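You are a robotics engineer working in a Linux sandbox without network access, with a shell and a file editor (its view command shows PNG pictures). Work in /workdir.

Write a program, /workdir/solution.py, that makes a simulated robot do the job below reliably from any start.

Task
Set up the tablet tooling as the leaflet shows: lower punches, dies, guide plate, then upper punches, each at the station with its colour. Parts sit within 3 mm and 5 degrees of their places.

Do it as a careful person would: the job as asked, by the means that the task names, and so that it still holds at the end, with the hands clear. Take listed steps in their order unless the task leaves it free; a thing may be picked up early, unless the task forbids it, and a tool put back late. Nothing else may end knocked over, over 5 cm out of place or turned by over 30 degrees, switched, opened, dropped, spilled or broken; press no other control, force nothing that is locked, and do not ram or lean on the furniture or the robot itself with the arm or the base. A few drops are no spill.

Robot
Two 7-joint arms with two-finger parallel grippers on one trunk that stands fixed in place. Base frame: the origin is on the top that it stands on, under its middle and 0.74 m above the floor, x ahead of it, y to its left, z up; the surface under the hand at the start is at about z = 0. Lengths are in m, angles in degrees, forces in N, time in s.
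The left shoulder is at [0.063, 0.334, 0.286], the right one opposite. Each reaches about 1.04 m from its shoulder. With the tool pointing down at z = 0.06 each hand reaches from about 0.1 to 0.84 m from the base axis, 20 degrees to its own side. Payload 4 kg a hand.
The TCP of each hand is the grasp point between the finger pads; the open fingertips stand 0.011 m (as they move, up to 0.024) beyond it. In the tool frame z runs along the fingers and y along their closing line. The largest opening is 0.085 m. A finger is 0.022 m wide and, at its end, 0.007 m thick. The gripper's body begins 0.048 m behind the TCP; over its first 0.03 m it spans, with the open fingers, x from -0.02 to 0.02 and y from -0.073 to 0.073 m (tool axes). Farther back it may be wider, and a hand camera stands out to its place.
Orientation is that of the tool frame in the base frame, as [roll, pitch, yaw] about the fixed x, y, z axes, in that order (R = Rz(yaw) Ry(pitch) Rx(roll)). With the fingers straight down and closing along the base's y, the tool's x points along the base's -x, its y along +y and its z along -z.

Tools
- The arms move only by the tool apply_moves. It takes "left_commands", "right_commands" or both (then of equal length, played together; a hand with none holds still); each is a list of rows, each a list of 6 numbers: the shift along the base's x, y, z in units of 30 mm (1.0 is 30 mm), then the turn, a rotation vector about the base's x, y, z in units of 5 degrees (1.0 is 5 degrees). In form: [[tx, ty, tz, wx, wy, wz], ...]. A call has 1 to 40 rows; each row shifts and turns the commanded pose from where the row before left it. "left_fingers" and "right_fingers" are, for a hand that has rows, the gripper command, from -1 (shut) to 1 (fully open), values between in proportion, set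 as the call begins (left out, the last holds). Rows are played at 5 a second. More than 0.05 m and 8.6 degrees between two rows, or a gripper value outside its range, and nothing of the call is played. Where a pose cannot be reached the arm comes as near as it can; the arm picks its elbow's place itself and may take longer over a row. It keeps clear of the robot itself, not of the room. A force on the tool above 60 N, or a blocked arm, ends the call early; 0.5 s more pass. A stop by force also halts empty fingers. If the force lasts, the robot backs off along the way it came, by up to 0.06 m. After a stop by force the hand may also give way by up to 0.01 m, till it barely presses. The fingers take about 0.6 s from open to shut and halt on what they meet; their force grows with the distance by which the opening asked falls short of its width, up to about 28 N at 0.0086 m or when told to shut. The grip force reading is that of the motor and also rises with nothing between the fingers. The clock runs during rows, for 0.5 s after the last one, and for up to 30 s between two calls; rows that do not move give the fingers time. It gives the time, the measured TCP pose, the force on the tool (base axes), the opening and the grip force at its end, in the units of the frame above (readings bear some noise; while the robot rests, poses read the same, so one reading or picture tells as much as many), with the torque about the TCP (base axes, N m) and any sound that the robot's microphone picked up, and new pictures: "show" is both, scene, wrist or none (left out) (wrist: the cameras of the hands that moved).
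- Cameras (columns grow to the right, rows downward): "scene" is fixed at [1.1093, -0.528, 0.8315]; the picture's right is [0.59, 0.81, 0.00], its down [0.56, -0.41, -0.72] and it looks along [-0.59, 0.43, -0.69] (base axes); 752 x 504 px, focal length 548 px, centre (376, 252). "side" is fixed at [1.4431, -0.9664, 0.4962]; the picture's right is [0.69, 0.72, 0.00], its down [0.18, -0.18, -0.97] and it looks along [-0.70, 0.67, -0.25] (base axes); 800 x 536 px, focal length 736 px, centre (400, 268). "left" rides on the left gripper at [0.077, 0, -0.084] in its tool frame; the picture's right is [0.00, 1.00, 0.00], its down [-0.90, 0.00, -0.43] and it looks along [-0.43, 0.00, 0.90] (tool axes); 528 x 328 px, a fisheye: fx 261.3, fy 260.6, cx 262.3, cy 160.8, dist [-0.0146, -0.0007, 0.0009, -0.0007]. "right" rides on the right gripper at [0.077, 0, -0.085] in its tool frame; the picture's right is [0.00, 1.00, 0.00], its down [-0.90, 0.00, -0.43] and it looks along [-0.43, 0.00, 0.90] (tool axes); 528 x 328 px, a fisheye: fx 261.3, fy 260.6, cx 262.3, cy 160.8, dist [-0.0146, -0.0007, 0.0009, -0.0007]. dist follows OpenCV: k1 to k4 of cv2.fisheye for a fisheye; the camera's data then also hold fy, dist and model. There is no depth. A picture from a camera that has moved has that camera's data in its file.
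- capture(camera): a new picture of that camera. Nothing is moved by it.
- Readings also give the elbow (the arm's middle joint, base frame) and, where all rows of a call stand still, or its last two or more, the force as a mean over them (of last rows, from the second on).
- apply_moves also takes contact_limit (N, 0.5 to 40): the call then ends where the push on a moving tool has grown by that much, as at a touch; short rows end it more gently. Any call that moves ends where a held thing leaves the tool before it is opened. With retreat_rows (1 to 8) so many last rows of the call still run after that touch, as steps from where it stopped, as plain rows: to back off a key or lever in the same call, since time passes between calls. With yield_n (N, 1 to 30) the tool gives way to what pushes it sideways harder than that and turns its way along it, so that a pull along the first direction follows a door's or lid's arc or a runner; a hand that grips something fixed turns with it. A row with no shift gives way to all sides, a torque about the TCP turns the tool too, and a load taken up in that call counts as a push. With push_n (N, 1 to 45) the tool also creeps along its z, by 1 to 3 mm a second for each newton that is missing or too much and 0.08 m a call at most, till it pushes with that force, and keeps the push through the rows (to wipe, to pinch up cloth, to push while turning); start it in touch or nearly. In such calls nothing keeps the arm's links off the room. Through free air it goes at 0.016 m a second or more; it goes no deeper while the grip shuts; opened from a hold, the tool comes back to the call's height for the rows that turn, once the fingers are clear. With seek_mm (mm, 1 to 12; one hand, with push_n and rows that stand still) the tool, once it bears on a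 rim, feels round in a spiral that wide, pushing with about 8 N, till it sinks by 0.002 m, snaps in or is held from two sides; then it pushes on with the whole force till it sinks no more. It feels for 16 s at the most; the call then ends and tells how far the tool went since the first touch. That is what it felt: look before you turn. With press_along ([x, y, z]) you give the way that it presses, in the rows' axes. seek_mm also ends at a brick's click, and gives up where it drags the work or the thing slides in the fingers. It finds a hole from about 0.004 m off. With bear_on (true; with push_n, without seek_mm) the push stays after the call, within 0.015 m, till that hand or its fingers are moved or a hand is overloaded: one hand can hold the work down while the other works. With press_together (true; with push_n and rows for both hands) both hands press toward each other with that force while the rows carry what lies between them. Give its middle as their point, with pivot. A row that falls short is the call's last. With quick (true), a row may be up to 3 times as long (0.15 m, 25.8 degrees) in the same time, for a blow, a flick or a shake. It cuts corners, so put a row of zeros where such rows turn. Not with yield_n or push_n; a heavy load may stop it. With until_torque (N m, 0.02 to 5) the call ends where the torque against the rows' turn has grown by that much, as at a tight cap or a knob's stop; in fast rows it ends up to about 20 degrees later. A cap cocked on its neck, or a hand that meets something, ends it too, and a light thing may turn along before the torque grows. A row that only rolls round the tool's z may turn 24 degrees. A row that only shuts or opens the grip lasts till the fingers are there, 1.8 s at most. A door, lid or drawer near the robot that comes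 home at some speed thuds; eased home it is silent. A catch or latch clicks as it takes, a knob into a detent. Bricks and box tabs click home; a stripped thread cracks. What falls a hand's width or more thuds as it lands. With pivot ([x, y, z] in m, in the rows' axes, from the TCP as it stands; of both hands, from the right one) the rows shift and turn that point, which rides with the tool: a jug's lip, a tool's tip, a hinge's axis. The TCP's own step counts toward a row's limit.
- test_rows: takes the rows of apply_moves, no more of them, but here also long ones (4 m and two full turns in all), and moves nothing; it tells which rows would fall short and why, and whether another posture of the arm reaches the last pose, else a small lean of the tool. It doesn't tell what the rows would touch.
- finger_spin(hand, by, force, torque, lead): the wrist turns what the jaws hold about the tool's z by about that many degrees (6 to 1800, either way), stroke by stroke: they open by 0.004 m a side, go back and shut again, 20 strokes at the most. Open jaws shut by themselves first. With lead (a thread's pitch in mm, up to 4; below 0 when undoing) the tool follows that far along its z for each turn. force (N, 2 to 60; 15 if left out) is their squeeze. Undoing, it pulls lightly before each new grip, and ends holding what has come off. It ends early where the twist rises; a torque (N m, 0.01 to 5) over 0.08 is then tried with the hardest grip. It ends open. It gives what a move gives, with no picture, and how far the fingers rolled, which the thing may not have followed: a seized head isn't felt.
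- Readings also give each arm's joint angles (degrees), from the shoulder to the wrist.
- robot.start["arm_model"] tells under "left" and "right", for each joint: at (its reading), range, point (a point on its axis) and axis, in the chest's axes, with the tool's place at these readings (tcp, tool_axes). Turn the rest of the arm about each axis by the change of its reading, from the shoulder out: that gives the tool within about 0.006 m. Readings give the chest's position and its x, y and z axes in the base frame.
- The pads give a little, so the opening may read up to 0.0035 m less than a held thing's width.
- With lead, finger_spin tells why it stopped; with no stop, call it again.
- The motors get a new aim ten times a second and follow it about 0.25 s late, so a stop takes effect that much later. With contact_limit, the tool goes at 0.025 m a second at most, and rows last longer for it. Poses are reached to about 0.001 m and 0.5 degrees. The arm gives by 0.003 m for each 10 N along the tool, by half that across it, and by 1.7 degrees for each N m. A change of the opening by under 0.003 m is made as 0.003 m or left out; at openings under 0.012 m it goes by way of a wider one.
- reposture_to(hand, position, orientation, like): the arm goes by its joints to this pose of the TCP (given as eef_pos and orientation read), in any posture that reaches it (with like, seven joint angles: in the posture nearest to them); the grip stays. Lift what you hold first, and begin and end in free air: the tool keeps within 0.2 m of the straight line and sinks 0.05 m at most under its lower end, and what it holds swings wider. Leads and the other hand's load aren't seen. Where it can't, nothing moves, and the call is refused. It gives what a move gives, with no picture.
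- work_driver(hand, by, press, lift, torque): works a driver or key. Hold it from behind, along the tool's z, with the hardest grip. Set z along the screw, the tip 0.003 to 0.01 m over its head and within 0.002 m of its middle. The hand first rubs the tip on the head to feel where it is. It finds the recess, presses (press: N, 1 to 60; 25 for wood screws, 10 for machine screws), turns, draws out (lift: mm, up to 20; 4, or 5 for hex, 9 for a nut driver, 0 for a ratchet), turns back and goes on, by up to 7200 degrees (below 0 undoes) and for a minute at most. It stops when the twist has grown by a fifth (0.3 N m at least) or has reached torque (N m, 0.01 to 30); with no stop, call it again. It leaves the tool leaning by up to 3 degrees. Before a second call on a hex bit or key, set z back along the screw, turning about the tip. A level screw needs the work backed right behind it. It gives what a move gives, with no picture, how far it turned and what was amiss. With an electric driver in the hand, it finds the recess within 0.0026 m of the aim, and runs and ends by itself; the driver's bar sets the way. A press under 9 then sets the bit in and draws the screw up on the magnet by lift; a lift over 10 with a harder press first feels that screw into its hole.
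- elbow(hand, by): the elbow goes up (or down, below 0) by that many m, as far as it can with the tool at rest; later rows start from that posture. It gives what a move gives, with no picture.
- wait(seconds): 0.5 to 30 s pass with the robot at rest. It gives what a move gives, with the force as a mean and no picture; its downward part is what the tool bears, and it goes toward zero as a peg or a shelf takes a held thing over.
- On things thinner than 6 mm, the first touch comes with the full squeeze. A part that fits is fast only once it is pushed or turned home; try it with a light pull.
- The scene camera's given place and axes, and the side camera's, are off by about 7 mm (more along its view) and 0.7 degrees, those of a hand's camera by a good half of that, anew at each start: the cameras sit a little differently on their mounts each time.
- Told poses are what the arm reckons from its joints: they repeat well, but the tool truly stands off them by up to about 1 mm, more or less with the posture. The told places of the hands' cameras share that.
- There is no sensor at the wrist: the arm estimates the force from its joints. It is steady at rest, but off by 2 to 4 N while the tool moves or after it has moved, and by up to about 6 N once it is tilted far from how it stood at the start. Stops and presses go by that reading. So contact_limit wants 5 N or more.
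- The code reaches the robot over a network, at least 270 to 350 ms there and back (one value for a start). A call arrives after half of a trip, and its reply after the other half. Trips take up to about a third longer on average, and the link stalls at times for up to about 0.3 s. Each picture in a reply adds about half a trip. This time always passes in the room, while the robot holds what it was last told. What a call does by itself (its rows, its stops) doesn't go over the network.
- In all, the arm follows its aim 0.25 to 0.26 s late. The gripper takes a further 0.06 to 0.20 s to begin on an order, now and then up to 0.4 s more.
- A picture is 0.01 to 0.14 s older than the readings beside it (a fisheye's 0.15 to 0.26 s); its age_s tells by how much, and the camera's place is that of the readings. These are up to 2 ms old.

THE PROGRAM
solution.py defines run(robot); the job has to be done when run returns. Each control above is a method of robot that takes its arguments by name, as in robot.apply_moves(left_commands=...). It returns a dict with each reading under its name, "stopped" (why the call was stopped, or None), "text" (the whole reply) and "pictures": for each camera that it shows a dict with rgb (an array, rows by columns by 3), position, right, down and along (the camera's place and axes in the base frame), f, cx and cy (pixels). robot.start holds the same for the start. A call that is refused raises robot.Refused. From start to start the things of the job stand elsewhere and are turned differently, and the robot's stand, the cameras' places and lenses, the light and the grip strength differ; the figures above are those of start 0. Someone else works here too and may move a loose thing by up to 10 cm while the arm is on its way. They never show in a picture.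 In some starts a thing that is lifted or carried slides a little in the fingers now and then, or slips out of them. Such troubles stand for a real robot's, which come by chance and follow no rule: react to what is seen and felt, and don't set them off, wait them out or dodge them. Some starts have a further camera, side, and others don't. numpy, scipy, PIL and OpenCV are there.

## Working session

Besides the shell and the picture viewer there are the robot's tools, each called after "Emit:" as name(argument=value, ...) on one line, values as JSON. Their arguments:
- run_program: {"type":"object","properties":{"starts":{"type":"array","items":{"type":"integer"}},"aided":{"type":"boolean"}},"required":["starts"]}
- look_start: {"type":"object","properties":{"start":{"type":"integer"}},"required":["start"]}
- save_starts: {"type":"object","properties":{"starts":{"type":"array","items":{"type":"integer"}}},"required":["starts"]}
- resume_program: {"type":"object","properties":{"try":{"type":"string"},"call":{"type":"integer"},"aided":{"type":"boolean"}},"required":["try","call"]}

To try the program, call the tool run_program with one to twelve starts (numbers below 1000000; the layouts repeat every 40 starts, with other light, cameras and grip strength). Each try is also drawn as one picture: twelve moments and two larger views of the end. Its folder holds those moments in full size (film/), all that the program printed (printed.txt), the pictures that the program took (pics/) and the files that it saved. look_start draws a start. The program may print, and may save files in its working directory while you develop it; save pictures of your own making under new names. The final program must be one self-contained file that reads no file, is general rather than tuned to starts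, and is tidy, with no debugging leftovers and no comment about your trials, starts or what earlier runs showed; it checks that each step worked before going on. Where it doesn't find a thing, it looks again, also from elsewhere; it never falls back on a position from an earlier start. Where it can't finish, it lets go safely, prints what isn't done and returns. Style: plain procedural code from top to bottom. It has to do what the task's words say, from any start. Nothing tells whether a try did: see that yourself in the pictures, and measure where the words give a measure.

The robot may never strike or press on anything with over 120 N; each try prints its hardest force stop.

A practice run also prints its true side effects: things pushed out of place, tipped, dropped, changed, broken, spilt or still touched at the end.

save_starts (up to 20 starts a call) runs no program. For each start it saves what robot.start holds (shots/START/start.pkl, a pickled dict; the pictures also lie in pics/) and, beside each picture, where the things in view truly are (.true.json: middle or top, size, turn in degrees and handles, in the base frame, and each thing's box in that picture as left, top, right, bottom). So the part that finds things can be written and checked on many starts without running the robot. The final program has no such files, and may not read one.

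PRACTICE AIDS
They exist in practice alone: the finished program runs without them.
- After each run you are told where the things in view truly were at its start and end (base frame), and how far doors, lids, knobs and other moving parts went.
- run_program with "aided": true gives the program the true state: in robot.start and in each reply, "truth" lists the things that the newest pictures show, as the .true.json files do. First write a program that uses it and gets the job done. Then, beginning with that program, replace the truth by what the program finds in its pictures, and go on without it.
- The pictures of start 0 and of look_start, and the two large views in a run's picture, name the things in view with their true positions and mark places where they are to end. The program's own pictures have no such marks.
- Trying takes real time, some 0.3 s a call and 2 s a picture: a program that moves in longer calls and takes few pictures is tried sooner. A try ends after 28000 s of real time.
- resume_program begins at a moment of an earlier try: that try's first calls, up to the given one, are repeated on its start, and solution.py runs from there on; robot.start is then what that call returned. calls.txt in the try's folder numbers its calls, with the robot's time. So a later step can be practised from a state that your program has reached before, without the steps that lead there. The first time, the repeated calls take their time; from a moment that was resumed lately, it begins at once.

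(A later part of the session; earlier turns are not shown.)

Emit:
run_program(starts=[1014,1015,1016,1017,1018,1019,1021,1022,1024,1027,1029,1030])

```text
start 1014: the program ran to its end; ended at 826 s after 367 calls; force stops 0; side effects: none; picture: runs/021_start1014/film.png
truly, at the start (base frame, m): red lower punch middle [0.722, -0.25, 0.044], turned 9.0 degrees; red die middle [0.595, -0.114, 0.02], turned 24.0 degrees; red upper punch middle [0.525, 0.41, 0.057], turned 90.0 degrees; yellow lower punch middle [0.722, -0.102, 0.044], turned -59.0 degrees; yellow die middle [0.532, -0.346, 0.011], turned 112.0 degrees; yellow upper punch middle [0.566, 0.296, 0.057], turned -14.0 degrees; green lower punch middle [0.631, -0.355, 0.035], turned -150.0 degrees; green die middle [0.594, -0.054, 0.02], turned 68.0 degrees; green upper punch middle [0.505, 0.197, 0.057], turned -165.0 degrees; blue lower punch middle [0.645, -0.175, 0.044], turned 90.0 degrees; blue die middle [0.552, -0.186, 0.02], turned 128.0 degrees; blue upper punch middle [0.62, 0.376, 0.057], turned 34.0 degrees; punch guide plate middle [0.728, 0.19, 0.028], turned -22.0 degrees; tooling leaflet middle [0.25, 0.17, 0.133], turned 83.0 degrees; tooling head middle [0.565, 0.075, 0.074], turned 90.0 degrees; tooling kit board middle [0.585, 0.075, 0.028], turned 90.0 degrees
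truly, at the end (base frame, m): red lower punch middle [0.592, 0.048, 0.056], turned 110.0 degrees; red die middle [0.592, 0.048, 0.086], turned -37.0 degrees; red upper punch middle [0.592, 0.048, 0.138], turned 27.0 degrees; yellow lower punch middle [0.592, 0.102, 0.056], turned -139.0 degrees; yellow die middle [0.592, 0.102, 0.086], turned -180.0 degrees; yellow upper punch middle [0.592, 0.102, 0.138], turned 5.0 degrees; green lower punch middle [0.538, 0.102, 0.056], turned 172.0 degrees; green die middle [0.538, 0.102, 0.086], turned 120.0 degrees; green upper punch middle [0.538, 0.102, 0.138], turned 165.0 degrees; blue lower punch middle [0.538, 0.048, 0.056], turned 169.0 degrees; blue die middle [0.538, 0.048, 0.086], turned -170.0 degrees; blue upper punch middle [0.537, 0.048, 0.138], turned 77.0 degrees; punch guide plate middle [0.565, 0.075, 0.146], turned 0.0 degrees
yellow lower punch: it slipped out of the fingers
blue upper punch: it slipped out of the fingers
The tooling is set up.

start 1015: the program ran to its end; ended at 831 s after 375 calls; force stops 0; side effects: none; picture: runs/021_start1015/film.png
truly, at the start (base frame, m): red lower punch middle [0.602, -0.342, 0.044], turned 170.0 degrees; red die middle [0.565, -0.264, 0.02], turned 89.0 degrees; red upper punch middle [0.451, 0.422, 0.011], turned -56.0 degrees; yellow lower punch middle [0.695, -0.256, 0.044], turned 166.0 degrees; yellow die middle [0.575, -0.404, 0.02], turned 129.0 degrees; yellow upper punch middle [0.573, 0.221, 0.057], turned -50.0 degrees; green lower punch middle [0.655, -0.459, 0.035], turned 100.0 degrees; green die middle [0.569, -0.197, 0.02], turned -35.0 degrees; green upper punch middle [0.579, 0.158, 0.057], turned -56.0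 degrees; blue lower punch middle [0.645, -0.275, 0.044], turned 90.0 degrees; blue die middle [0.512, -0.29, 0.02], turned 37.0 degrees; blue upper punch middle [0.578, 0.287, 0.057], turned 85.0 degrees; punch guide plate middle [0.715, 0.221, 0.028], turned -41.0 degrees; tooling leaflet middle [0.261, 0.019, 0.133], turned 98.0 degrees; tooling head middle [0.565, -0.025, 0.074], turned 90.0 degrees; tooling kit board middle [0.585, -0.025, 0.028], turned 90.0 degrees
truly, at the end (base frame, m): red lower punch middle [0.592, -0.052, 0.056], turned -70.0 degrees; red die middle [0.592, -0.052, 0.086], turned 18.0 degrees; red upper punch middle [0.593, -0.052, 0.138], turned -175.0 degrees; yellow lower punch middle [0.592, 0.002, 0.056], turned 146.0 degrees; yellow die middle [0.592, 0.002, 0.086], turned 144.0 degrees; yellow upper punch middle [0.592, 0.002, 0.138], turned -52.0 degrees; green lower punch middle [0.538, 0.002, 0.056], turned 77.0 degrees; green die middle [0.538, 0.002, 0.086], turned -53.0 degrees; green upper punch middle [0.538, 0.002, 0.138], turned -54.0 degrees; blue lower punch middle [0.538, -0.052, 0.056], turned -175.0 degrees; blue die middle [0.538, -0.052, 0.086], turned 51.0 degrees; blue upper punch middle [0.538, -0.051, 0.138], turned 34.0 degrees; punch guide plate middle [0.565, -0.025, 0.146], turned -90.0 degrees
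blue die: it has moved
The tooling is set up.

start 1016: the program ran to its end; ended at 923 s after 423 calls; force stops 0; side effects: none; picture: runs/021_start1016/film.png
truly, at the start (base frame, m): red lower punch middle [0.692, -0.191, 0.044], turned -168.0 degrees; red die middle [0.523, -0.119, 0.02], turned -23.0 degrees; red upper punch middle [0.543, 0.444, 0.057], turned -144.0 degrees; yellow lower punch middle [0.601, -0.088, 0.044], turned 110.0 degrees; yellow die middle [0.556, -0.284, 0.02], turned -9.0 degrees; yellow upper punch middle [0.525, 0.3, 0.057], turned 90.0 degrees; green lower punch middle [0.607, -0.274, 0.044], turned 30.0 degrees; green die middle [0.514, -0.064, 0.02], turned 70.0 degrees; green upper punch middle [0.485, 0.2, 0.057], turned -135.0 degrees; blue lower punch middle [0.581, -0.157, 0.044], turned 155.0 degrees; blue die middle [0.499, -0.223, 0.02], turned 116.0 degrees; blue upper punch middle [0.491, 0.417, 0.057], turned 98.0 degrees; punch guide plate middle [0.708, 0.308, 0.028], turned 32.0 degrees; tooling head middle [0.565, 0.075, 0.074], turned 90.0 degrees; tooling leaflet middle [0.244, 0.046, 0.133], turned 106.0 degrees; tooling kit board middle [0.585, 0.075, 0.028], turned 90.0 degrees
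truly, at the end (base frame, m): red lower punch middle [0.592, 0.048, 0.056], turned -59.0 degrees; red die middle [0.592, 0.048, 0.086], turned -120.0 degrees; red upper punch middle [0.592, 0.049, 0.138], turned 159.0 degrees; yellow lower punch middle [0.592, 0.102, 0.056], turned 33.0 degrees; yellow die middle [0.592, 0.102, 0.086], turned 28.0 degrees; yellow upper punch middle [0.592, 0.102, 0.138], turned 150.0 degrees; green lower punch middle [0.538, 0.102, 0.056], turned -1.0 degrees; green die middle [0.538, 0.102, 0.086], turned 109.0 degrees; green upper punch middle [0.538, 0.102, 0.138], turned -134.0 degrees; blue lower punch middle [0.538, 0.048, 0.056], turned 127.0 degrees; blue die middle [0.538, 0.048, 0.086], turned 175.0 degrees; blue upper punch middle [0.538, 0.048, 0.138], turned 156.0 degrees; punch guide plate middle [0.565, 0.075, 0.146], turned 1.0 degrees
green die: it slipped out of the fingers
red upper punch: it slipped out of the fingers
red upper punch: it slipped out of the fingers
The tooling is set up.

start 1017: the program ran to its end; ended at 822 s after 362 calls; force stops 0; side effects: none; picture: runs/021_start1017/film.png
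truly, at the start (base frame, m): red lower punch middle [0.645, -0.175, 0.044], turned 90.0 degrees; red die middle [0.584, -0.069, 0.02], turned -31.0 degrees; red upper punch middle [0.599, 0.527, 0.01], turned 75.0 degrees; yellow lower punch middle [0.697, -0.028, 0.044], turned 36.0 degrees; yellow die middle [0.483, -0.193, 0.02], turned -133.0 degrees; yellow upper punch middle [0.588, 0.341, 0.057], turned -119.0 degrees; green lower punch middle [0.551, -0.292, 0.035], turned 74.0 degrees; green die middle [0.496, -0.01, 0.02], turned -88.0 degrees; green upper punch middle [0.533, 0.242, 0.057], turned -120.0 degrees; blue lower punch middle [0.645, -0.125, 0.044], turned 90.0 degrees; blue die middle [0.588, -0.177, 0.02], turned 132.0 degrees; blue upper punch middle [0.557, 0.415, 0.057], turned 165.0 degrees; punch guide plate middle [0.714, 0.36, 0.028], turned 138.0 degrees; tooling leaflet middle [0.265, 0.091, 0.133], turned 98.0 degrees; tooling head middle [0.565, 0.125, 0.074], turned 90.0 degrees; tooling kit board middle [0.585, 0.125, 0.028], turned 90.0 degrees
truly, at the end (base frame, m): red lower punch middle [0.592, 0.098, 0.056], turned -175.0 degrees; red die middle [0.592, 0.098, 0.086], turned -60.0 degrees; red upper punch middle [0.592, 0.098, 0.138], turned 10.0 degrees; yellow lower punch middle [0.592, 0.152, 0.056], turned -31.0 degrees; yellow die middle [0.592, 0.152, 0.086], turned -100.0 degrees; yellow upper punch middle [0.591, 0.152, 0.138], turned -120.0 degrees; green lower punch middle [0.538, 0.152, 0.056], turned 32.0 degrees; green die middle [0.538, 0.152, 0.086], turned -34.0 degrees; green upper punch middle [0.538, 0.152, 0.138], turned -120.0 degrees; blue lower punch middle [0.538, 0.098, 0.056], turned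 168.0 degrees; blue die middle [0.539, 0.098, 0.086], turned -161.0 degrees; blue upper punch middle [0.538, 0.098, 0.138], turned 172.0 degrees; punch guide plate middle [0.565, 0.125, 0.146], turned -179.0 degrees
The tooling is set up.

start 1018: the program ran to its end; ended at 999 s after 422 calls; force stops 0; side effects: none; picture: runs/021_start1018/film.png
truly, at the start (base frame, m): red lower punch middle [0.574, -0.22, 0.044], turned 78.0 degrees; red die middle [0.55, -0.149, 0.02], turned -89.0 degrees; red upper punch middle [0.49, 0.417, 0.018], turned 178.0 degrees; yellow lower punch middle [0.573, -0.078, 0.044], turned -90.0 degrees; yellow die middle [0.525, -0.294, 0.02], turned 158.0 degrees; yellow upper punch middle [0.525, 0.3, 0.057], turned 90.0 degrees; green lower punch middle [0.698, -0.285, 0.044], turned -118.0 degrees; green die middle [0.502, -0.088, 0.02], turned -66.0 degrees; green upper punch middle [0.554, 0.202, 0.057], turned -27.0 degrees; blue lower punch middle [0.645, -0.125, 0.044], turned 11.0 degrees; blue die middle [0.525, -0.211, 0.02], turned 90.0 degrees; blue upper punch middle [0.525, 0.355, 0.057], turned 90.0 degrees; punch guide plate middle [0.732, 0.3, 0.027], turned -155.0 degrees; tooling leaflet middle [0.276, 0.02, 0.133], turned 103.0 degrees; tooling head middle [0.565, 0.075, 0.074], turned 90.0 degrees; tooling kit board middle [0.585, 0.075, 0.028], turned 90.0 degrees
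truly, at the end (base frame, m): red lower punch middle [0.592, 0.048, 0.056], turned -179.0 degrees; red die middle [0.592, 0.048, 0.086], turned -110.0 degrees; red upper punch middle [0.592, 0.048, 0.138], turned 176.0 degrees; yellow lower punch middle [0.592, 0.102, 0.056], turned -101.0 degrees; yellow die middle [0.592, 0.102, 0.086], turned -150.0 degrees; yellow upper punch middle [0.592, 0.102, 0.138], turned 91.0 degrees; green lower punch middle [0.538, 0.102, 0.056], turned -151.0 degrees; green die middle [0.539, 0.102, 0.086], turned -119.0 degrees; green upper punch middle [0.539, 0.101, 0.138], turned -72.0 degrees; blue lower punch middle [0.538, 0.048, 0.056], turned -10.0 degrees; blue die middle [0.538, 0.048, 0.086], turned 149.0 degrees; blue upper punch middle [0.538, 0.048, 0.138], turned 92.0 degrees; punch guide plate middle [0.565, 0.075, 0.146], turned 180.0 degrees
The tooling is set up.

start 1019: the program ran to its end; ended at 832 s after 377 calls; force stops 0; side effects: none; picture: runs/021_start1019/film.png
truly, at the start (base frame, m): red lower punch middle [0.666, -0.243, 0.044], turned 168.0 degrees; red die middle [0.528, -0.224, 0.02], turned 49.0 degrees; red upper punch middle [0.52, 0.5, 0.011], turned 118.0 degrees; yellow lower punch middle [0.672, -0.126, 0.044], turned 118.0 degrees; yellow die middle [0.401, -0.402, 0.011], turned 67.0 degrees; yellow upper punch middle [0.439, 0.24, 0.057], turned 162.0 degrees; green lower punch middle [0.595, -0.325, 0.044], turned 90.0 degrees; green die middle [0.552, -0.16, 0.02], turned 69.0 degrees; green upper punch middle [0.523, 0.136, 0.057], turned -33.0 degrees; blue lower punch middle [0.632, -0.197, 0.044], turned -108.0 degrees; blue die middle [0.475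, -0.261, 0.02], turned 90.0 degrees; blue upper punch middle [0.516, 0.287, 0.057], turned 132.0 degrees; punch guide plate middle [0.673, 0.237, 0.028], turned 40.0 degrees; tooling head middle [0.515, 0.025, 0.074], turned 90.0 degrees; tooling leaflet middle [0.265, 0.088, 0.133], turned 95.0 degrees; tooling kit board middle [0.535, 0.025, 0.028], turned 90.0 degrees
truly, at the end (base frame, m): red lower punch middle [0.542, -0.002, 0.056], turned -80.0 degrees; red die middle [0.542, -0.001, 0.086], turned 23.0 degrees; red upper punch middle [0.541, -0.001, 0.138], turned 16.0 degrees; yellow lower punch middle [0.542, 0.052, 0.056], turned -142.0 degrees; yellow die middle [0.542, 0.052, 0.086], turned 67.0 degrees; yellow upper punch middle [0.542, 0.052, 0.138], turned -149.0 degrees; green lower punch middle [0.488, 0.052, 0.056], turned 54.0 degrees; green die middle [0.488, 0.052, 0.086], turned 31.0 degrees; green upper punch middle [0.488, 0.052, 0.139], turned -94.0 degrees; blue lower punch middle [0.488, -0.002, 0.056], turned -56.0 degrees; blue die middle [0.488, -0.002, 0.086], turned 147.0 degrees; blue upper punch middle [0.489, -0.002, 0.138], turned 148.0 degrees; punch guide plate middle [0.515, 0.025, 0.146], turned 90.0 degrees
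red die: it has moved
The tooling is set up.

start 1021: the program ran to its end; ended at 996 s after 428 calls; force stops 0; side effects: none; picture: runs/021_start1021/film.png
truly, at the start (base frame, m): red lower punch middle [0.555, -0.153, 0.044], turned -66.0 degrees; red die middle [0.437, -0.099, 0.02], turned -37.0 degrees; red upper punch middle [0.52, 0.436, 0.019], turned 155.0 degrees; yellow lower punch middle [0.637, -0.03, 0.044], turned -68.0 degrees; yellow die middle [0.515, -0.242, 0.02], turned -144.0 degrees; yellow upper punch middle [0.562, 0.353, 0.019], turned 111.0 degrees; green lower punch middle [0.531, -0.194, 0.044], turned -79.0 degrees; green die middle [0.49, -0.025, 0.02], turned 176.0 degrees; green upper punch middle [0.47, 0.251, 0.057], turned -72.0 degrees; blue lower punch middle [0.539, -0.093, 0.044], turned 176.0 degrees; blue die middle [0.472, -0.153, 0.02], turned 178.0 degrees; blue upper punch middle [0.475, 0.405, 0.057], turned 90.0 degrees; punch guide plate middle [0.688, 0.366, 0.026], turned -65.0 degrees; tooling leaflet middle [0.228, 0.041, 0.133], turned 99.0 degrees; tooling head middle [0.515, 0.125, 0.074], turned 90.0 degrees; tooling kit board middle [0.535, 0.125, 0.028], turned 90.0 degrees
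truly, at the end (base frame, m): red lower punch middle [0.542, 0.099, 0.056], turned 36.0 degrees; red die middle [0.542, 0.098, 0.086], turned -83.0 degrees; red upper punch middle [0.542, 0.099, 0.138], turned 151.0 degrees; yellow lower punch middle [0.542, 0.152, 0.056], turned -149.0 degrees; yellow die middle [0.542, 0.152, 0.086], turned -146.0 degrees; yellow upper punch middle [0.542, 0.153, 0.138], turned 127.0 degrees; green lower punch middle [0.488, 0.152, 0.056], turned -124.0 degrees; green die middle [0.488, 0.152, 0.086], turned -128.0 degrees; green upper punch middle [0.488, 0.152, 0.138], turned -74.0 degrees; blue lower punch middle [0.489, 0.098, 0.056], turned -170.0 degrees; blue die middle [0.488, 0.098, 0.086], turned -133.0 degrees; blue upper punch middle [0.488, 0.098, 0.138], turned 148.0 degrees; punch guide plate middle [0.515, 0.126, 0.146], turned -90.0 degrees
blue die: it has moved
The tooling is set up.

start 1022: the program ran to its end; ended at 908 s after 396 calls; force stops 0; side effects: none; picture: runs/021_start1022/film.png
truly, at the start (base frame, m): red lower punch middle [0.716, -0.144, 0.044], turned 55.0 degrees; red die middle [0.525, -0.053, 0.02], turned 90.0 degrees; red upper punch middle [0.494, 0.556, 0.018], turned 169.0 degrees; yellow lower punch middle [0.76, -0.038, 0.009], turned 90.0 degrees; yellow die middle [0.5, -0.214, 0.016], turned -166.0 degrees; yellow upper punch middle [0.525, 0.4, 0.057], turned 90.0 degrees; green lower punch middle [0.693, -0.251, 0.035], turned -93.0 degrees; green die middle [0.533, 0.001, 0.02], turned 110.0 degrees; green upper punch middle [0.496, 0.284, 0.057], turned -65.0 degrees; blue lower punch middle [0.645, -0.075, 0.044], turned 90.0 degrees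; blue die middle [0.572, -0.091, 0.02], turned 14.0 degrees; blue upper punch middle [0.594, 0.438, 0.057], turned -107.0 degrees; punch guide plate middle [0.611, 0.34, 0.028], turned -175.0 degrees; tooling leaflet middle [0.312, 0.21, 0.133], turned 93.0 degrees; tooling head middle [0.565, 0.175, 0.074], turned 90.0 degrees; tooling kit board middle [0.585, 0.175, 0.028], turned 90.0 degrees
truly, at the end (base frame, m): red lower punch middle [0.592, 0.149, 0.056], turned 128.0 degrees; red die middle [0.592, 0.149, 0.086], turned 91.0 degrees; red upper punch middle [0.593, 0.149, 0.138], turned 97.0 degrees; yellow lower punch middle [0.592, 0.202, 0.056], turned -31.0 degrees; yellow die middle [0.592, 0.202, 0.086], turned 167.0 degrees; yellow upper punch middle [0.592, 0.202, 0.138], turned 91.0 degrees; green lower punch middle [0.538, 0.202, 0.056], turned -113.0 degrees; green die middle [0.538, 0.202, 0.086], turned 118.0 degrees; green upper punch middle [0.538, 0.203, 0.138], turned -119.0 degrees; blue lower punch middle [0.538, 0.148, 0.056], turned 101.0 degrees; blue die middle [0.538, 0.148, 0.086], turned 89.0 degrees; blue upper punch middle [0.538, 0.149, 0.138], turned -116.0 degrees; punch guide plate middle [0.565, 0.175, 0.146], turned -180.0 degrees; tooling leaflet middle [0.312, 0.21, 0.133], turned 93.0 degrees
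The tooling is set up.

start 1024: the program ran to its end; ended at 1047 s after 448 calls; force stops 0; side effects: none; picture: runs/021_start1024/film.png
truly, at the start (base frame, m): red lower punch middle [0.699, -0.234, 0.044], turned 105.0 degrees; red die middle [0.492, -0.162, 0.02], turned -22.0 degrees; red upper punch middle [0.618, 0.374, 0.02], turned -178.0 degrees; yellow lower punch middle [0.652, -0.085, 0.044], turned 173.0 degrees; yellow die middle [0.625, -0.325, 0.011], turned -157.0 degrees; yellow upper punch middle [0.525, 0.3, 0.057], turned 90.0 degrees; green lower punch middle [0.708, -0.34, 0.009], turned -180.0 degrees; green die middle [0.601, -0.108, 0.02], turned 1.0 degrees; green upper punch middle [0.48, 0.274, 0.057], turned 76.0 degrees; blue lower punch middle [0.692, -0.165, 0.044], turned -118.0 degrees; blue die middle [0.605, -0.233, 0.02], turned 106.0 degrees; blue upper punch middle [0.597, 0.329, 0.057], turned -45.0 degrees; punch guide plate middle [0.722, 0.292, 0.028], turned 53.0 degrees; tooling leaflet middle [0.273, 0.039, 0.133], turned 74.0 degrees; tooling head middle [0.565, 0.075, 0.074], turned 90.0 degrees
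truly, at the end (base frame, m): red lower punch middle [0.592, 0.048, 0.056], turned -145.0 degrees; red die middle [0.592, 0.048, 0.086], turned -37.0 degrees; red upper punch middle [0.593, 0.049, 0.138], turned -21.0 degrees; yellow lower punch middle [0.592, 0.102, 0.056], turned 96.0 degrees; yellow die middle [0.592, 0.102, 0.086], turned -150.0 degrees; yellow upper punch middle [0.592, 0.102, 0.138], turned 91.0 degrees; green lower punch middle [0.538, 0.102, 0.056], turned 21.0 degrees; green die middle [0.538, 0.102, 0.086], turned -30.0 degrees; green upper punch middle [0.538, 0.102, 0.138], turned 76.0 degrees; blue lower punch middle [0.538, 0.048, 0.056], turned -15.0 degrees; blue die middle [0.538, 0.048, 0.086], turned 150.0 degrees; blue upper punch middle [0.539, 0.048, 0.139], turned 26.0 degrees; punch guide plate middle [0.565, 0.075, 0.146], turned 91.0 degrees
green die: it slipped out of the fingers
blue die: it has moved
green die: it slipped out of the fingers
The tooling is set up.

start 1027: the program ran to its end; ended at 946 s after 413 calls; force stops 0; side effects: none; picture: runs/021_start1027/film.png
truly, at the start (base frame, m): red lower punch middle [0.788, -0.065, 0.044], turned -132.0 degrees; red die middle [0.634, -0.134, 0.02], turned 108.0 degrees; red upper punch middle [0.24, 0.302, 0.018], turned -112.0 degrees; yellow lower punch middle [0.68, -0.004, 0.044], turned 170.0 degrees; yellow die middle [0.752, -0.32, 0.011], turned -129.0 degrees; yellow upper punch middle [0.357, 0.216, 0.057], turned -155.0 degrees; green lower punch middle [0.886, -0.195, 0.035], turned -105.0 degrees; green die middle [0.631, -0.059, 0.02], turned -117.0 degrees; green upper punch middle [0.376, 0.109, 0.057], turned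 -3.0 degrees; blue lower punch middle [0.721, -0.092, 0.044], turned 135.0 degrees; blue die middle [0.64, -0.223, 0.02], turned 118.0 degrees; blue upper punch middle [0.286, 0.228, 0.057], turned 95.0 degrees; punch guide plate middle [0.472, 0.279, 0.027], turned -22.0 degrees; tooling head middle [0.488, 0.028, 0.074], turned 135.0 degrees; tooling leaflet middle [0.251, -0.192, 0.133], turned 155.0 degrees; tooling kit board middle [0.502, 0.042, 0.028], turned 135.0 degrees
truly, at the end (base frame, m): red lower punch middle [0.526, 0.028, 0.056], turned -11.0 degrees; red die middle [0.526, 0.028, 0.086], turned 136.0 degrees; red upper punch middle [0.526, 0.029, 0.138], turned -5.0 degrees; yellow lower punch middle [0.488, 0.066, 0.056], turned 124.0 degrees; yellow die middle [0.488, 0.066, 0.086], turned -75.0 degrees; yellow upper punch middle [0.488, 0.066, 0.138], turned 130.0 degrees; green lower punch middle [0.45, 0.028, 0.056], turned -124.0 degrees; green die middle [0.45, 0.028, 0.086], turned -127.0 degrees; green upper punch middle [0.45, 0.028, 0.138], turned 22.0 degrees; blue lower punch middle [0.488, -0.01, 0.056], turned -167.0 degrees; blue die middle [0.488, -0.01, 0.086], turned 29.0 degrees; blue upper punch middle [0.488, -0.01, 0.139], turned 135.0 degrees; punch guide plate middle [0.488, 0.028, 0.146], turned -44.0 degrees
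blue die: it slipped out of the fingers
The tooling is set up.

start 1029: the program ran to its end; ended at 1000 s after 408 calls; force stops 0; side effects: none; picture: runs/021_start1029/film.png
truly, at the start (base frame, m): red lower punch middle [0.699, -0.196, 0.044], turned 26.0 degrees; red die middle [0.495, -0.107, 0.02], turned -171.0 degrees; red upper punch middle [0.49, 0.486, 0.018], turned -176.0 degrees; yellow lower punch middle [0.676, -0.009, 0.044], turned 122.0 degrees; yellow die middle [0.542, -0.265, 0.016], turned -111.0 degrees; yellow upper punch middle [0.525, 0.35, 0.057], turned 90.0 degrees; green lower punch middle [0.679, -0.29, 0.009], turned -3.0 degrees; green die middle [0.547, -0.016, 0.02], turned -134.0 degrees; green upper punch middle [0.541, 0.26, 0.057], turned 128.0 degrees; blue lower punch middle [0.678, -0.113, 0.044], turned -125.0 degrees; blue die middle [0.603, -0.149, 0.02], turned -3.0 degrees; blue upper punch middle [0.572, 0.397, 0.057], turned 155.0 degrees; punch guide plate middle [0.707, 0.293, 0.028], turned -69.0 degrees; tooling leaflet middle [0.304, 0.083, 0.133], turned 93.0 degrees; tooling head middle [0.565, 0.125, 0.074], turned 90.0 degrees
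truly, at the end (base frame, m): red lower punch middle [0.592, 0.098, 0.056], turned 123.0 degrees; red die middle [0.592, 0.098, 0.086], turned 158.0 degrees; red upper punch middle [0.592, 0.098, 0.138], turned 154.0 degrees; yellow lower punch middle [0.592, 0.152, 0.056], turned 32.0 degrees; yellow die middle [0.592, 0.152, 0.086], turned 30.0 degrees; yellow upper punch middle [0.592, 0.152, 0.138], turned 149.0 degrees; green lower punch middle [0.538, 0.152, 0.056], turned 134.0 degrees; green die middle [0.539, 0.152, 0.086], turned -82.0 degrees; green upper punch middle [0.538, 0.152, 0.138], turned 127.0 degrees; blue lower punch middle [0.538, 0.099, 0.056], turned -146.0 degrees; blue die middle [0.538, 0.098, 0.086], turned 34.0 degrees; blue upper punch middle [0.539, 0.098, 0.138], turned -150.0 degrees; punch guide plate middle [0.565, 0.125, 0.146], turned -89.0 degrees
The tooling is set up.

start 1030: the program ran to its end; ended at 845 s after 370 calls; force stops 0; side effects: none; picture: runs/021_start1030/film.png
truly, at the start (base frame, m): red lower punch middle [0.592, -0.206, 0.044], turned -113.0 degrees; red die middle [0.425, -0.153, 0.02], turned 90.0 degrees; red upper punch middle [0.432, 0.454, 0.02], turned -88.0 degrees; yellow lower punch middle [0.597, -0.074, 0.044], turned -176.0 degrees; yellow die middle [0.52, -0.363, 0.011], turned -56.0 degrees; yellow upper punch middle [0.425, 0.3, 0.057], turned 90.0 degrees; green lower punch middle [0.572, -0.335, 0.035], turned -38.0 degrees; green die middle [0.413, -0.091, 0.02], turned -21.0 degrees; green upper punch middle [0.425, 0.245, 0.057], turned 90.0 degrees; blue lower punch middle [0.494, -0.143, 0.044], turned -119.0 degrees; blue die middle [0.473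, -0.219, 0.02], turned -34.0 degrees; blue upper punch middle [0.386, 0.366, 0.057], turned 101.0 degrees; punch guide plate middle [0.527, 0.227, 0.028], turned -85.0 degrees; tooling head middle [0.465, 0.075, 0.074], turned 90.0 degrees; tooling leaflet middle [0.17, -0.055, 0.133], turned 89.0 degrees; tooling kit board middle [0.485, 0.075, 0.028], turned 90.0 degrees
truly, at the end (base frame, m): red lower punch middle [0.492, 0.048, 0.056], turned -5.0 degrees; red die middle [0.492, 0.048, 0.086], turned 19.0 degrees; red upper punch middle [0.493, 0.048, 0.138], turned 146.0 degrees; yellow lower punch middle [0.492, 0.102, 0.056], turned -90.0 degrees; yellow die middle [0.492, 0.102, 0.086], turned -33.0 degrees; yellow upper punch middle [0.492, 0.102, 0.138], turned 150.0 degrees; green lower punch middle [0.438, 0.102, 0.056], turned -82.0 degrees; green die middle [0.438, 0.102, 0.086], turned 48.0 degrees; green upper punch middle [0.439, 0.102, 0.138], turned 91.0 degrees; blue lower punch middle [0.438, 0.048, 0.056], turned -57.0 degrees; blue die middle [0.438, 0.048, 0.086], turned -35.0 degrees; blue upper punch middle [0.438, 0.048, 0.138], turned 91.0 degrees; punch guide plate middle [0.465, 0.075, 0.146], turned -90.0 degrees
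The tooling is set up.
```

```bash
cd /workdir && sha1sum solution.py; ls runs/021_start1016 runs/021_start1016/film
```

```text
eda46985825f4dd08114ebd953f94db09df8dba6  solution.py
runs/021_start1016:
calls.txt
film
film.png
pics
printed.txt
solution.py

runs/021_start1016/film:
00_0s.png
01_33s.png
02_78s.png
03_107s.png
04_165s.png
05_231s.png
06_289s.png
07_403s.png
08_501s.png
09_624s.png
10_860s.png
11_923s.png
```

View /workdir/runs/021_start1016/film.png

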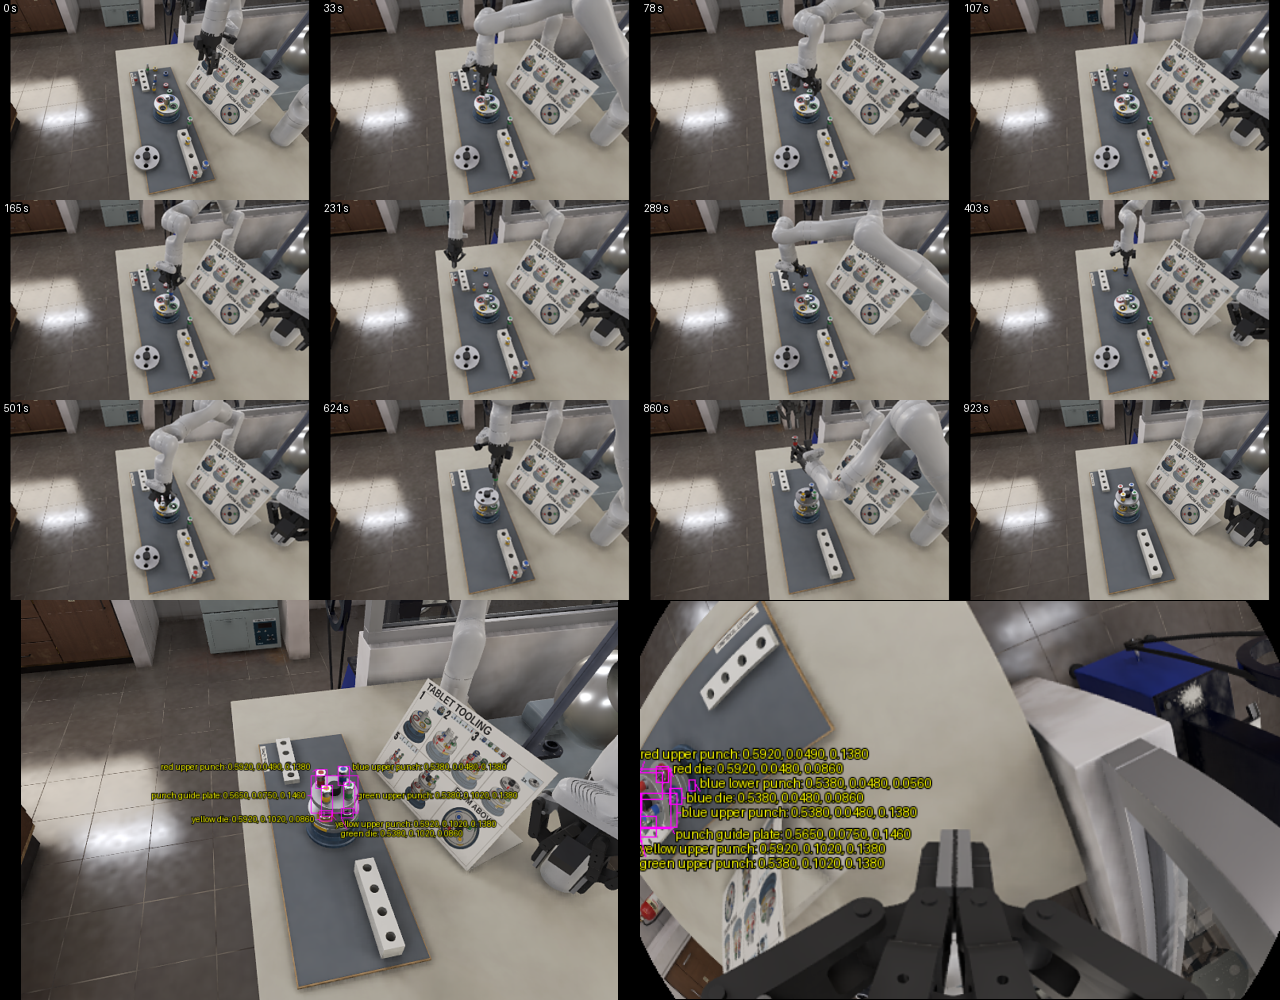

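Emit:
run_program(starts=[1032,1033,1036,1037])

```text
start 1032: the program ran to its end; ended at 906 s after 399 calls; force stops 0; side effects: none; picture: runs/022_start1032/film.png
truly, at the start (base frame, m): red lower punch middle [0.645, -0.225, 0.044], turned 90.0 degrees; red die middle [0.525, -0.153, 0.02], turned 90.0 degrees; red upper punch middle [0.552, 0.515, 0.011], turned 93.0 degrees; yellow lower punch middle [0.76, -0.043, 0.009], turned 90.0 degrees; yellow die middle [0.538, -0.28, 0.02], turned 76.0 degrees; yellow upper punch middle [0.557, 0.237, 0.057], turned -19.0 degrees; green lower punch middle [0.698, -0.269, 0.044], turned -5.0 degrees; green die middle [0.507, -0.099, 0.02], turned -61.0 degrees; green upper punch middle [0.572, 0.191, 0.057], turned -130.0 degrees; blue lower punch middle [0.72, -0.158, 0.044], turned -57.0 degrees; blue die middle [0.525, -0.211, 0.02], turned 90.0 degrees; blue upper punch middle [0.609, 0.378, 0.057], turned -44.0 degrees; punch guide plate middle [0.703, 0.222, 0.028], turned -177.0 degrees; tooling leaflet middle [0.306, 0.133, 0.133], turned 84.0 degrees; tooling head middle [0.565, 0.075, 0.074], turned 90.0 degrees; tooling kit board middle [0.585, 0.075, 0.028], turned 90.0 degrees
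truly, at the end (base frame, m): red lower punch middle [0.592, 0.048, 0.056], turned -169.0 degrees; red die middle [0.592, 0.048, 0.086], turned -16.0 degrees; red upper punch middle [0.592, 0.048, 0.138], turned 10.0 degrees; yellow lower punch middle [0.592, 0.102, 0.056], turned 158.0 degrees; yellow die middle [0.592, 0.102, 0.086], turned 151.0 degrees; yellow upper punch middle [0.592, 0.102, 0.138], turned 59.0 degrees; green lower punch middle [0.538, 0.102, 0.056], turned -36.0 degrees; green die middle [0.538, 0.102, 0.086], turned -91.0 degrees; green upper punch middle [0.538, 0.102, 0.138], turned -126.0 degrees; blue lower punch middle [0.538, 0.049, 0.056], turned -51.0 degrees; blue die middle [0.538, 0.049, 0.086], turned 120.0 degrees; blue upper punch middle [0.538, 0.049, 0.139], turned -17.0 degrees; punch guide plate middle [0.565, 0.075, 0.146], turned -180.0 degrees
blue die: it has moved
The tooling is set up.

start 1033: the program ran to its end; ended at 970 s after 411 calls; force stops 0; side effects: none; picture: runs/022_start1033/film.png
truly, at the start (base frame, m): red lower punch middle [0.661, -0.204, 0.044], turned -109.0 degrees; red die middle [0.549, -0.11, 0.02], turned 92.0 degrees; red upper punch middle [0.44, 0.428, 0.02], turned -7.0 degrees; yellow lower punch middle [0.624, -0.05, 0.044], turned 76.0 degrees; yellow die middle [0.533, -0.273, 0.02], turned 28.0 degrees; yellow upper punch middle [0.531, 0.303, 0.057], turned 49.0 degrees; green lower punch middle [0.71, -0.251, 0.009], turned -89.0 degrees; green die middle [0.466, -0.066, 0.02], turned -133.0 degrees; green upper punch middle [0.509, 0.238, 0.057], turned 179.0 degrees; blue lower punch middle [0.629, -0.15, 0.044], turned -164.0 degrees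; blue die middle [0.435, -0.229, 0.02], turned 139.0 degrees; blue upper punch middle [0.437, 0.343, 0.057], turned -56.0 degrees; punch guide plate middle [0.63, 0.223, 0.028], turned 83.0 degrees; tooling leaflet middle [0.21, 0.047, 0.133], turned 81.0 degrees; tooling head middle [0.515, 0.075, 0.074], turned 90.0 degrees; tooling kit board middle [0.535, 0.075, 0.028], turned 90.0 degrees
truly, at the end (base frame, m): red lower punch middle [0.542, 0.048, 0.056], turned -9.0 degrees; red die middle [0.542, 0.049, 0.086], turned 64.0 degrees; red upper punch middle [0.542, 0.048, 0.138], turned -40.0 degrees; yellow lower punch middle [0.542, 0.102, 0.056], turned -5.0 degrees; yellow die middle [0.542, 0.102, 0.086], turned 104.0 degrees; yellow upper punch middle [0.542, 0.102, 0.138], turned 50.0 degrees; green lower punch middle [0.488, 0.102, 0.056], turned 59.0 degrees; green die middle [0.488, 0.102, 0.086], turned -148.0 degrees; green upper punch middle [0.488, 0.102, 0.138], turned 152.0 degrees; blue lower punch middle [0.488, 0.048, 0.056], turned 167.0 degrees; blue die middle [0.488, 0.048, 0.086], turned -172.0 degrees; blue upper punch middle [0.489, 0.048, 0.138], turned -19.0 degrees; punch guide plate middle [0.515, 0.075, 0.146], turned 90.0 degrees
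green die: it has moved
The tooling is set up.

start 1036: the program ran to its end; ended at 1150 s after 482 calls; force stops 0; side effects: none; picture: runs/022_start1036/film.png
truly, at the start (base frame, m): red lower punch middle [0.709, -0.239, 0.044], turned 66.0 degrees; red die middle [0.574, -0.14, 0.02], turned 168.0 degrees; red upper punch middle [0.484, 0.42, 0.019], turned -2.0 degrees; yellow lower punch middle [0.702, -0.139, 0.044], turned 40.0 degrees; yellow die middle [0.439, -0.34, 0.011], turned 67.0 degrees; yellow upper punch middle [0.445, 0.316, 0.018], turned 128.0 degrees; green lower punch middle [0.726, -0.353, 0.035], turned 72.0 degrees; green die middle [0.491, -0.086, 0.02], turned 111.0 degrees; green upper punch middle [0.555, 0.189, 0.057], turned -110.0 degrees; blue lower punch middle [0.645, -0.175, 0.044], turned 90.0 degrees; blue die middle [0.488, -0.189, 0.02], turned 55.0 degrees; blue upper punch middle [0.589, 0.374, 0.057], turned 162.0 degrees; punch guide plate middle [0.698, 0.278, 0.028], turned -68.0 degrees; tooling leaflet middle [0.244, -0.012, 0.133], turned 102.0 degrees; tooling head middle [0.565, 0.075, 0.074], turned 90.0 degrees; tooling kit board middle [0.585, 0.075, 0.028], turned 90.0 degrees
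truly, at the end (base frame, m): red lower punch middle [0.592, 0.048, 0.056], turned 177.0 degrees; red die middle [0.592, 0.048, 0.086], turned 150.0 degrees; red upper punch middle [0.592, 0.049, 0.138], turned -33.0 degrees; yellow lower punch middle [0.592, 0.102, 0.056], turned -27.0 degrees; yellow die middle [0.592, 0.102, 0.086], turned 139.0 degrees; yellow upper punch middle [0.592, 0.102, 0.138], turned 138.0 degrees; green lower punch middle [0.538, 0.102, 0.056], turned 41.0 degrees; green die middle [0.538, 0.102, 0.086], turned 79.0 degrees; green upper punch middle [0.538, 0.102, 0.138], turned -109.0 degrees; blue lower punch middle [0.538, 0.048, 0.056], turned 168.0 degrees; blue die middle [0.538, 0.048, 0.086], turned 59.0 degrees; blue upper punch middle [0.539, 0.048, 0.138], turned -177.0 degrees; punch guide plate middle [0.565, 0.075, 0.146], turned -90.0 degrees
red lower punch: it slipped out of the fingers
yellow lower punch: it slipped out of the fingers
blue die: it has moved
yellow die: it slipped out of the fingers
The tooling is set up.

start 1037: the program ran to its end; ended at 1100 s after 447 calls; force stops 0; side effects: none; picture: runs/022_start1037/film.png
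truly, at the start (base frame, m): red lower punch middle [0.72, -0.19, 0.044], turned -74.0 degrees; red die middle [0.58, -0.126, 0.02], turned -12.0 degrees; red upper punch middle [0.482, 0.394, 0.02], turned 4.0 degrees; yellow lower punch middle [0.669, -0.056, 0.044], turned -14.0 degrees; yellow die middle [0.51, -0.236, 0.02], turned 48.0 degrees; yellow upper punch middle [0.525, 0.3, 0.057], turned 90.0 degrees; green lower punch middle [0.722, -0.243, 0.044], turned 176.0 degrees; green die middle [0.49, -0.067, 0.02], turned -13.0 degrees; green upper punch middle [0.482, 0.247, 0.057], turned 121.0 degrees; blue lower punch middle [0.708, -0.145, 0.044], turned 115.0 degrees; blue die middle [0.575, -0.213, 0.02], turned 140.0 degrees; blue upper punch middle [0.57, 0.357, 0.057], turned 66.0 degrees; punch guide plate middle [0.661, 0.327, 0.028], turned -94.0 degrees; tooling leaflet middle [0.296, 0.001, 0.133], turned 99.0 degrees; tooling head middle [0.565, 0.075, 0.074], turned 90.0 degrees; tooling kit board middle [0.585, 0.075, 0.028], turned 90.0 degrees
truly, at the end (base frame, m): red lower punch middle [0.592, 0.048, 0.056], turned 29.0 degrees; red die middle [0.592, 0.048, 0.086], turned 162.0 degrees; red upper punch middle [0.592, 0.048, 0.138], turned -26.0 degrees; yellow lower punch middle [0.592, 0.102, 0.056], turned -89.0 degrees; yellow die middle [0.592, 0.102, 0.086], turned 61.0 degrees; yellow upper punch middle [0.592, 0.102, 0.138], turned 92.0 degrees; green lower punch middle [0.538, 0.102, 0.056], turned 144.0 degrees; green die middle [0.538, 0.102, 0.086], turned -52.0 degrees; green upper punch middle [0.539, 0.102, 0.138], turned 82.0 degrees; blue lower punch middle [0.538, 0.048, 0.056], turned 75.0 degrees; blue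 die middle [0.538, 0.048, 0.086], turned -146.0 degrees; blue upper punch middle [0.538, 0.048, 0.138], turned 59.0 degrees; punch guide plate middle [0.565, 0.075, 0.146], turned -90.0 degrees
red die: it slipped out of the fingers
blue upper punch: it slipped out of the fingers
The tooling is set up.
```

```bash
cd /workdir && sha1sum solution.py runs/021_start1014/solution.py runs/022_start1037/solution.py; for k in 'slipped' 'has moved' 'set up' 'Not done'; do echo "$k: $(cat runs/02[12]_*/printed.txt | grep -c "$k") lines in $(grep -l "$k" runs/02[12]_*/printed.txt | wc -l) tries"; done; cat runs/02[12]_*/printed.txt | grep -vE 'slipped|has moved|set up'
```

```text
eda46985825f4dd08114ebd953f94db09df8dba6  solution.py
eda46985825f4dd08114ebd953f94db09df8dba6  runs/021_start1014/solution.py
eda46985825f4dd08114ebd953f94db09df8dba6  runs/022_start1037/solution.py
slipped: 13 lines in 6 tries
has moved: 7 lines in 7 tries
set up: 16 lines in 16 tries
Not done: 0 lines in 0 tries
```

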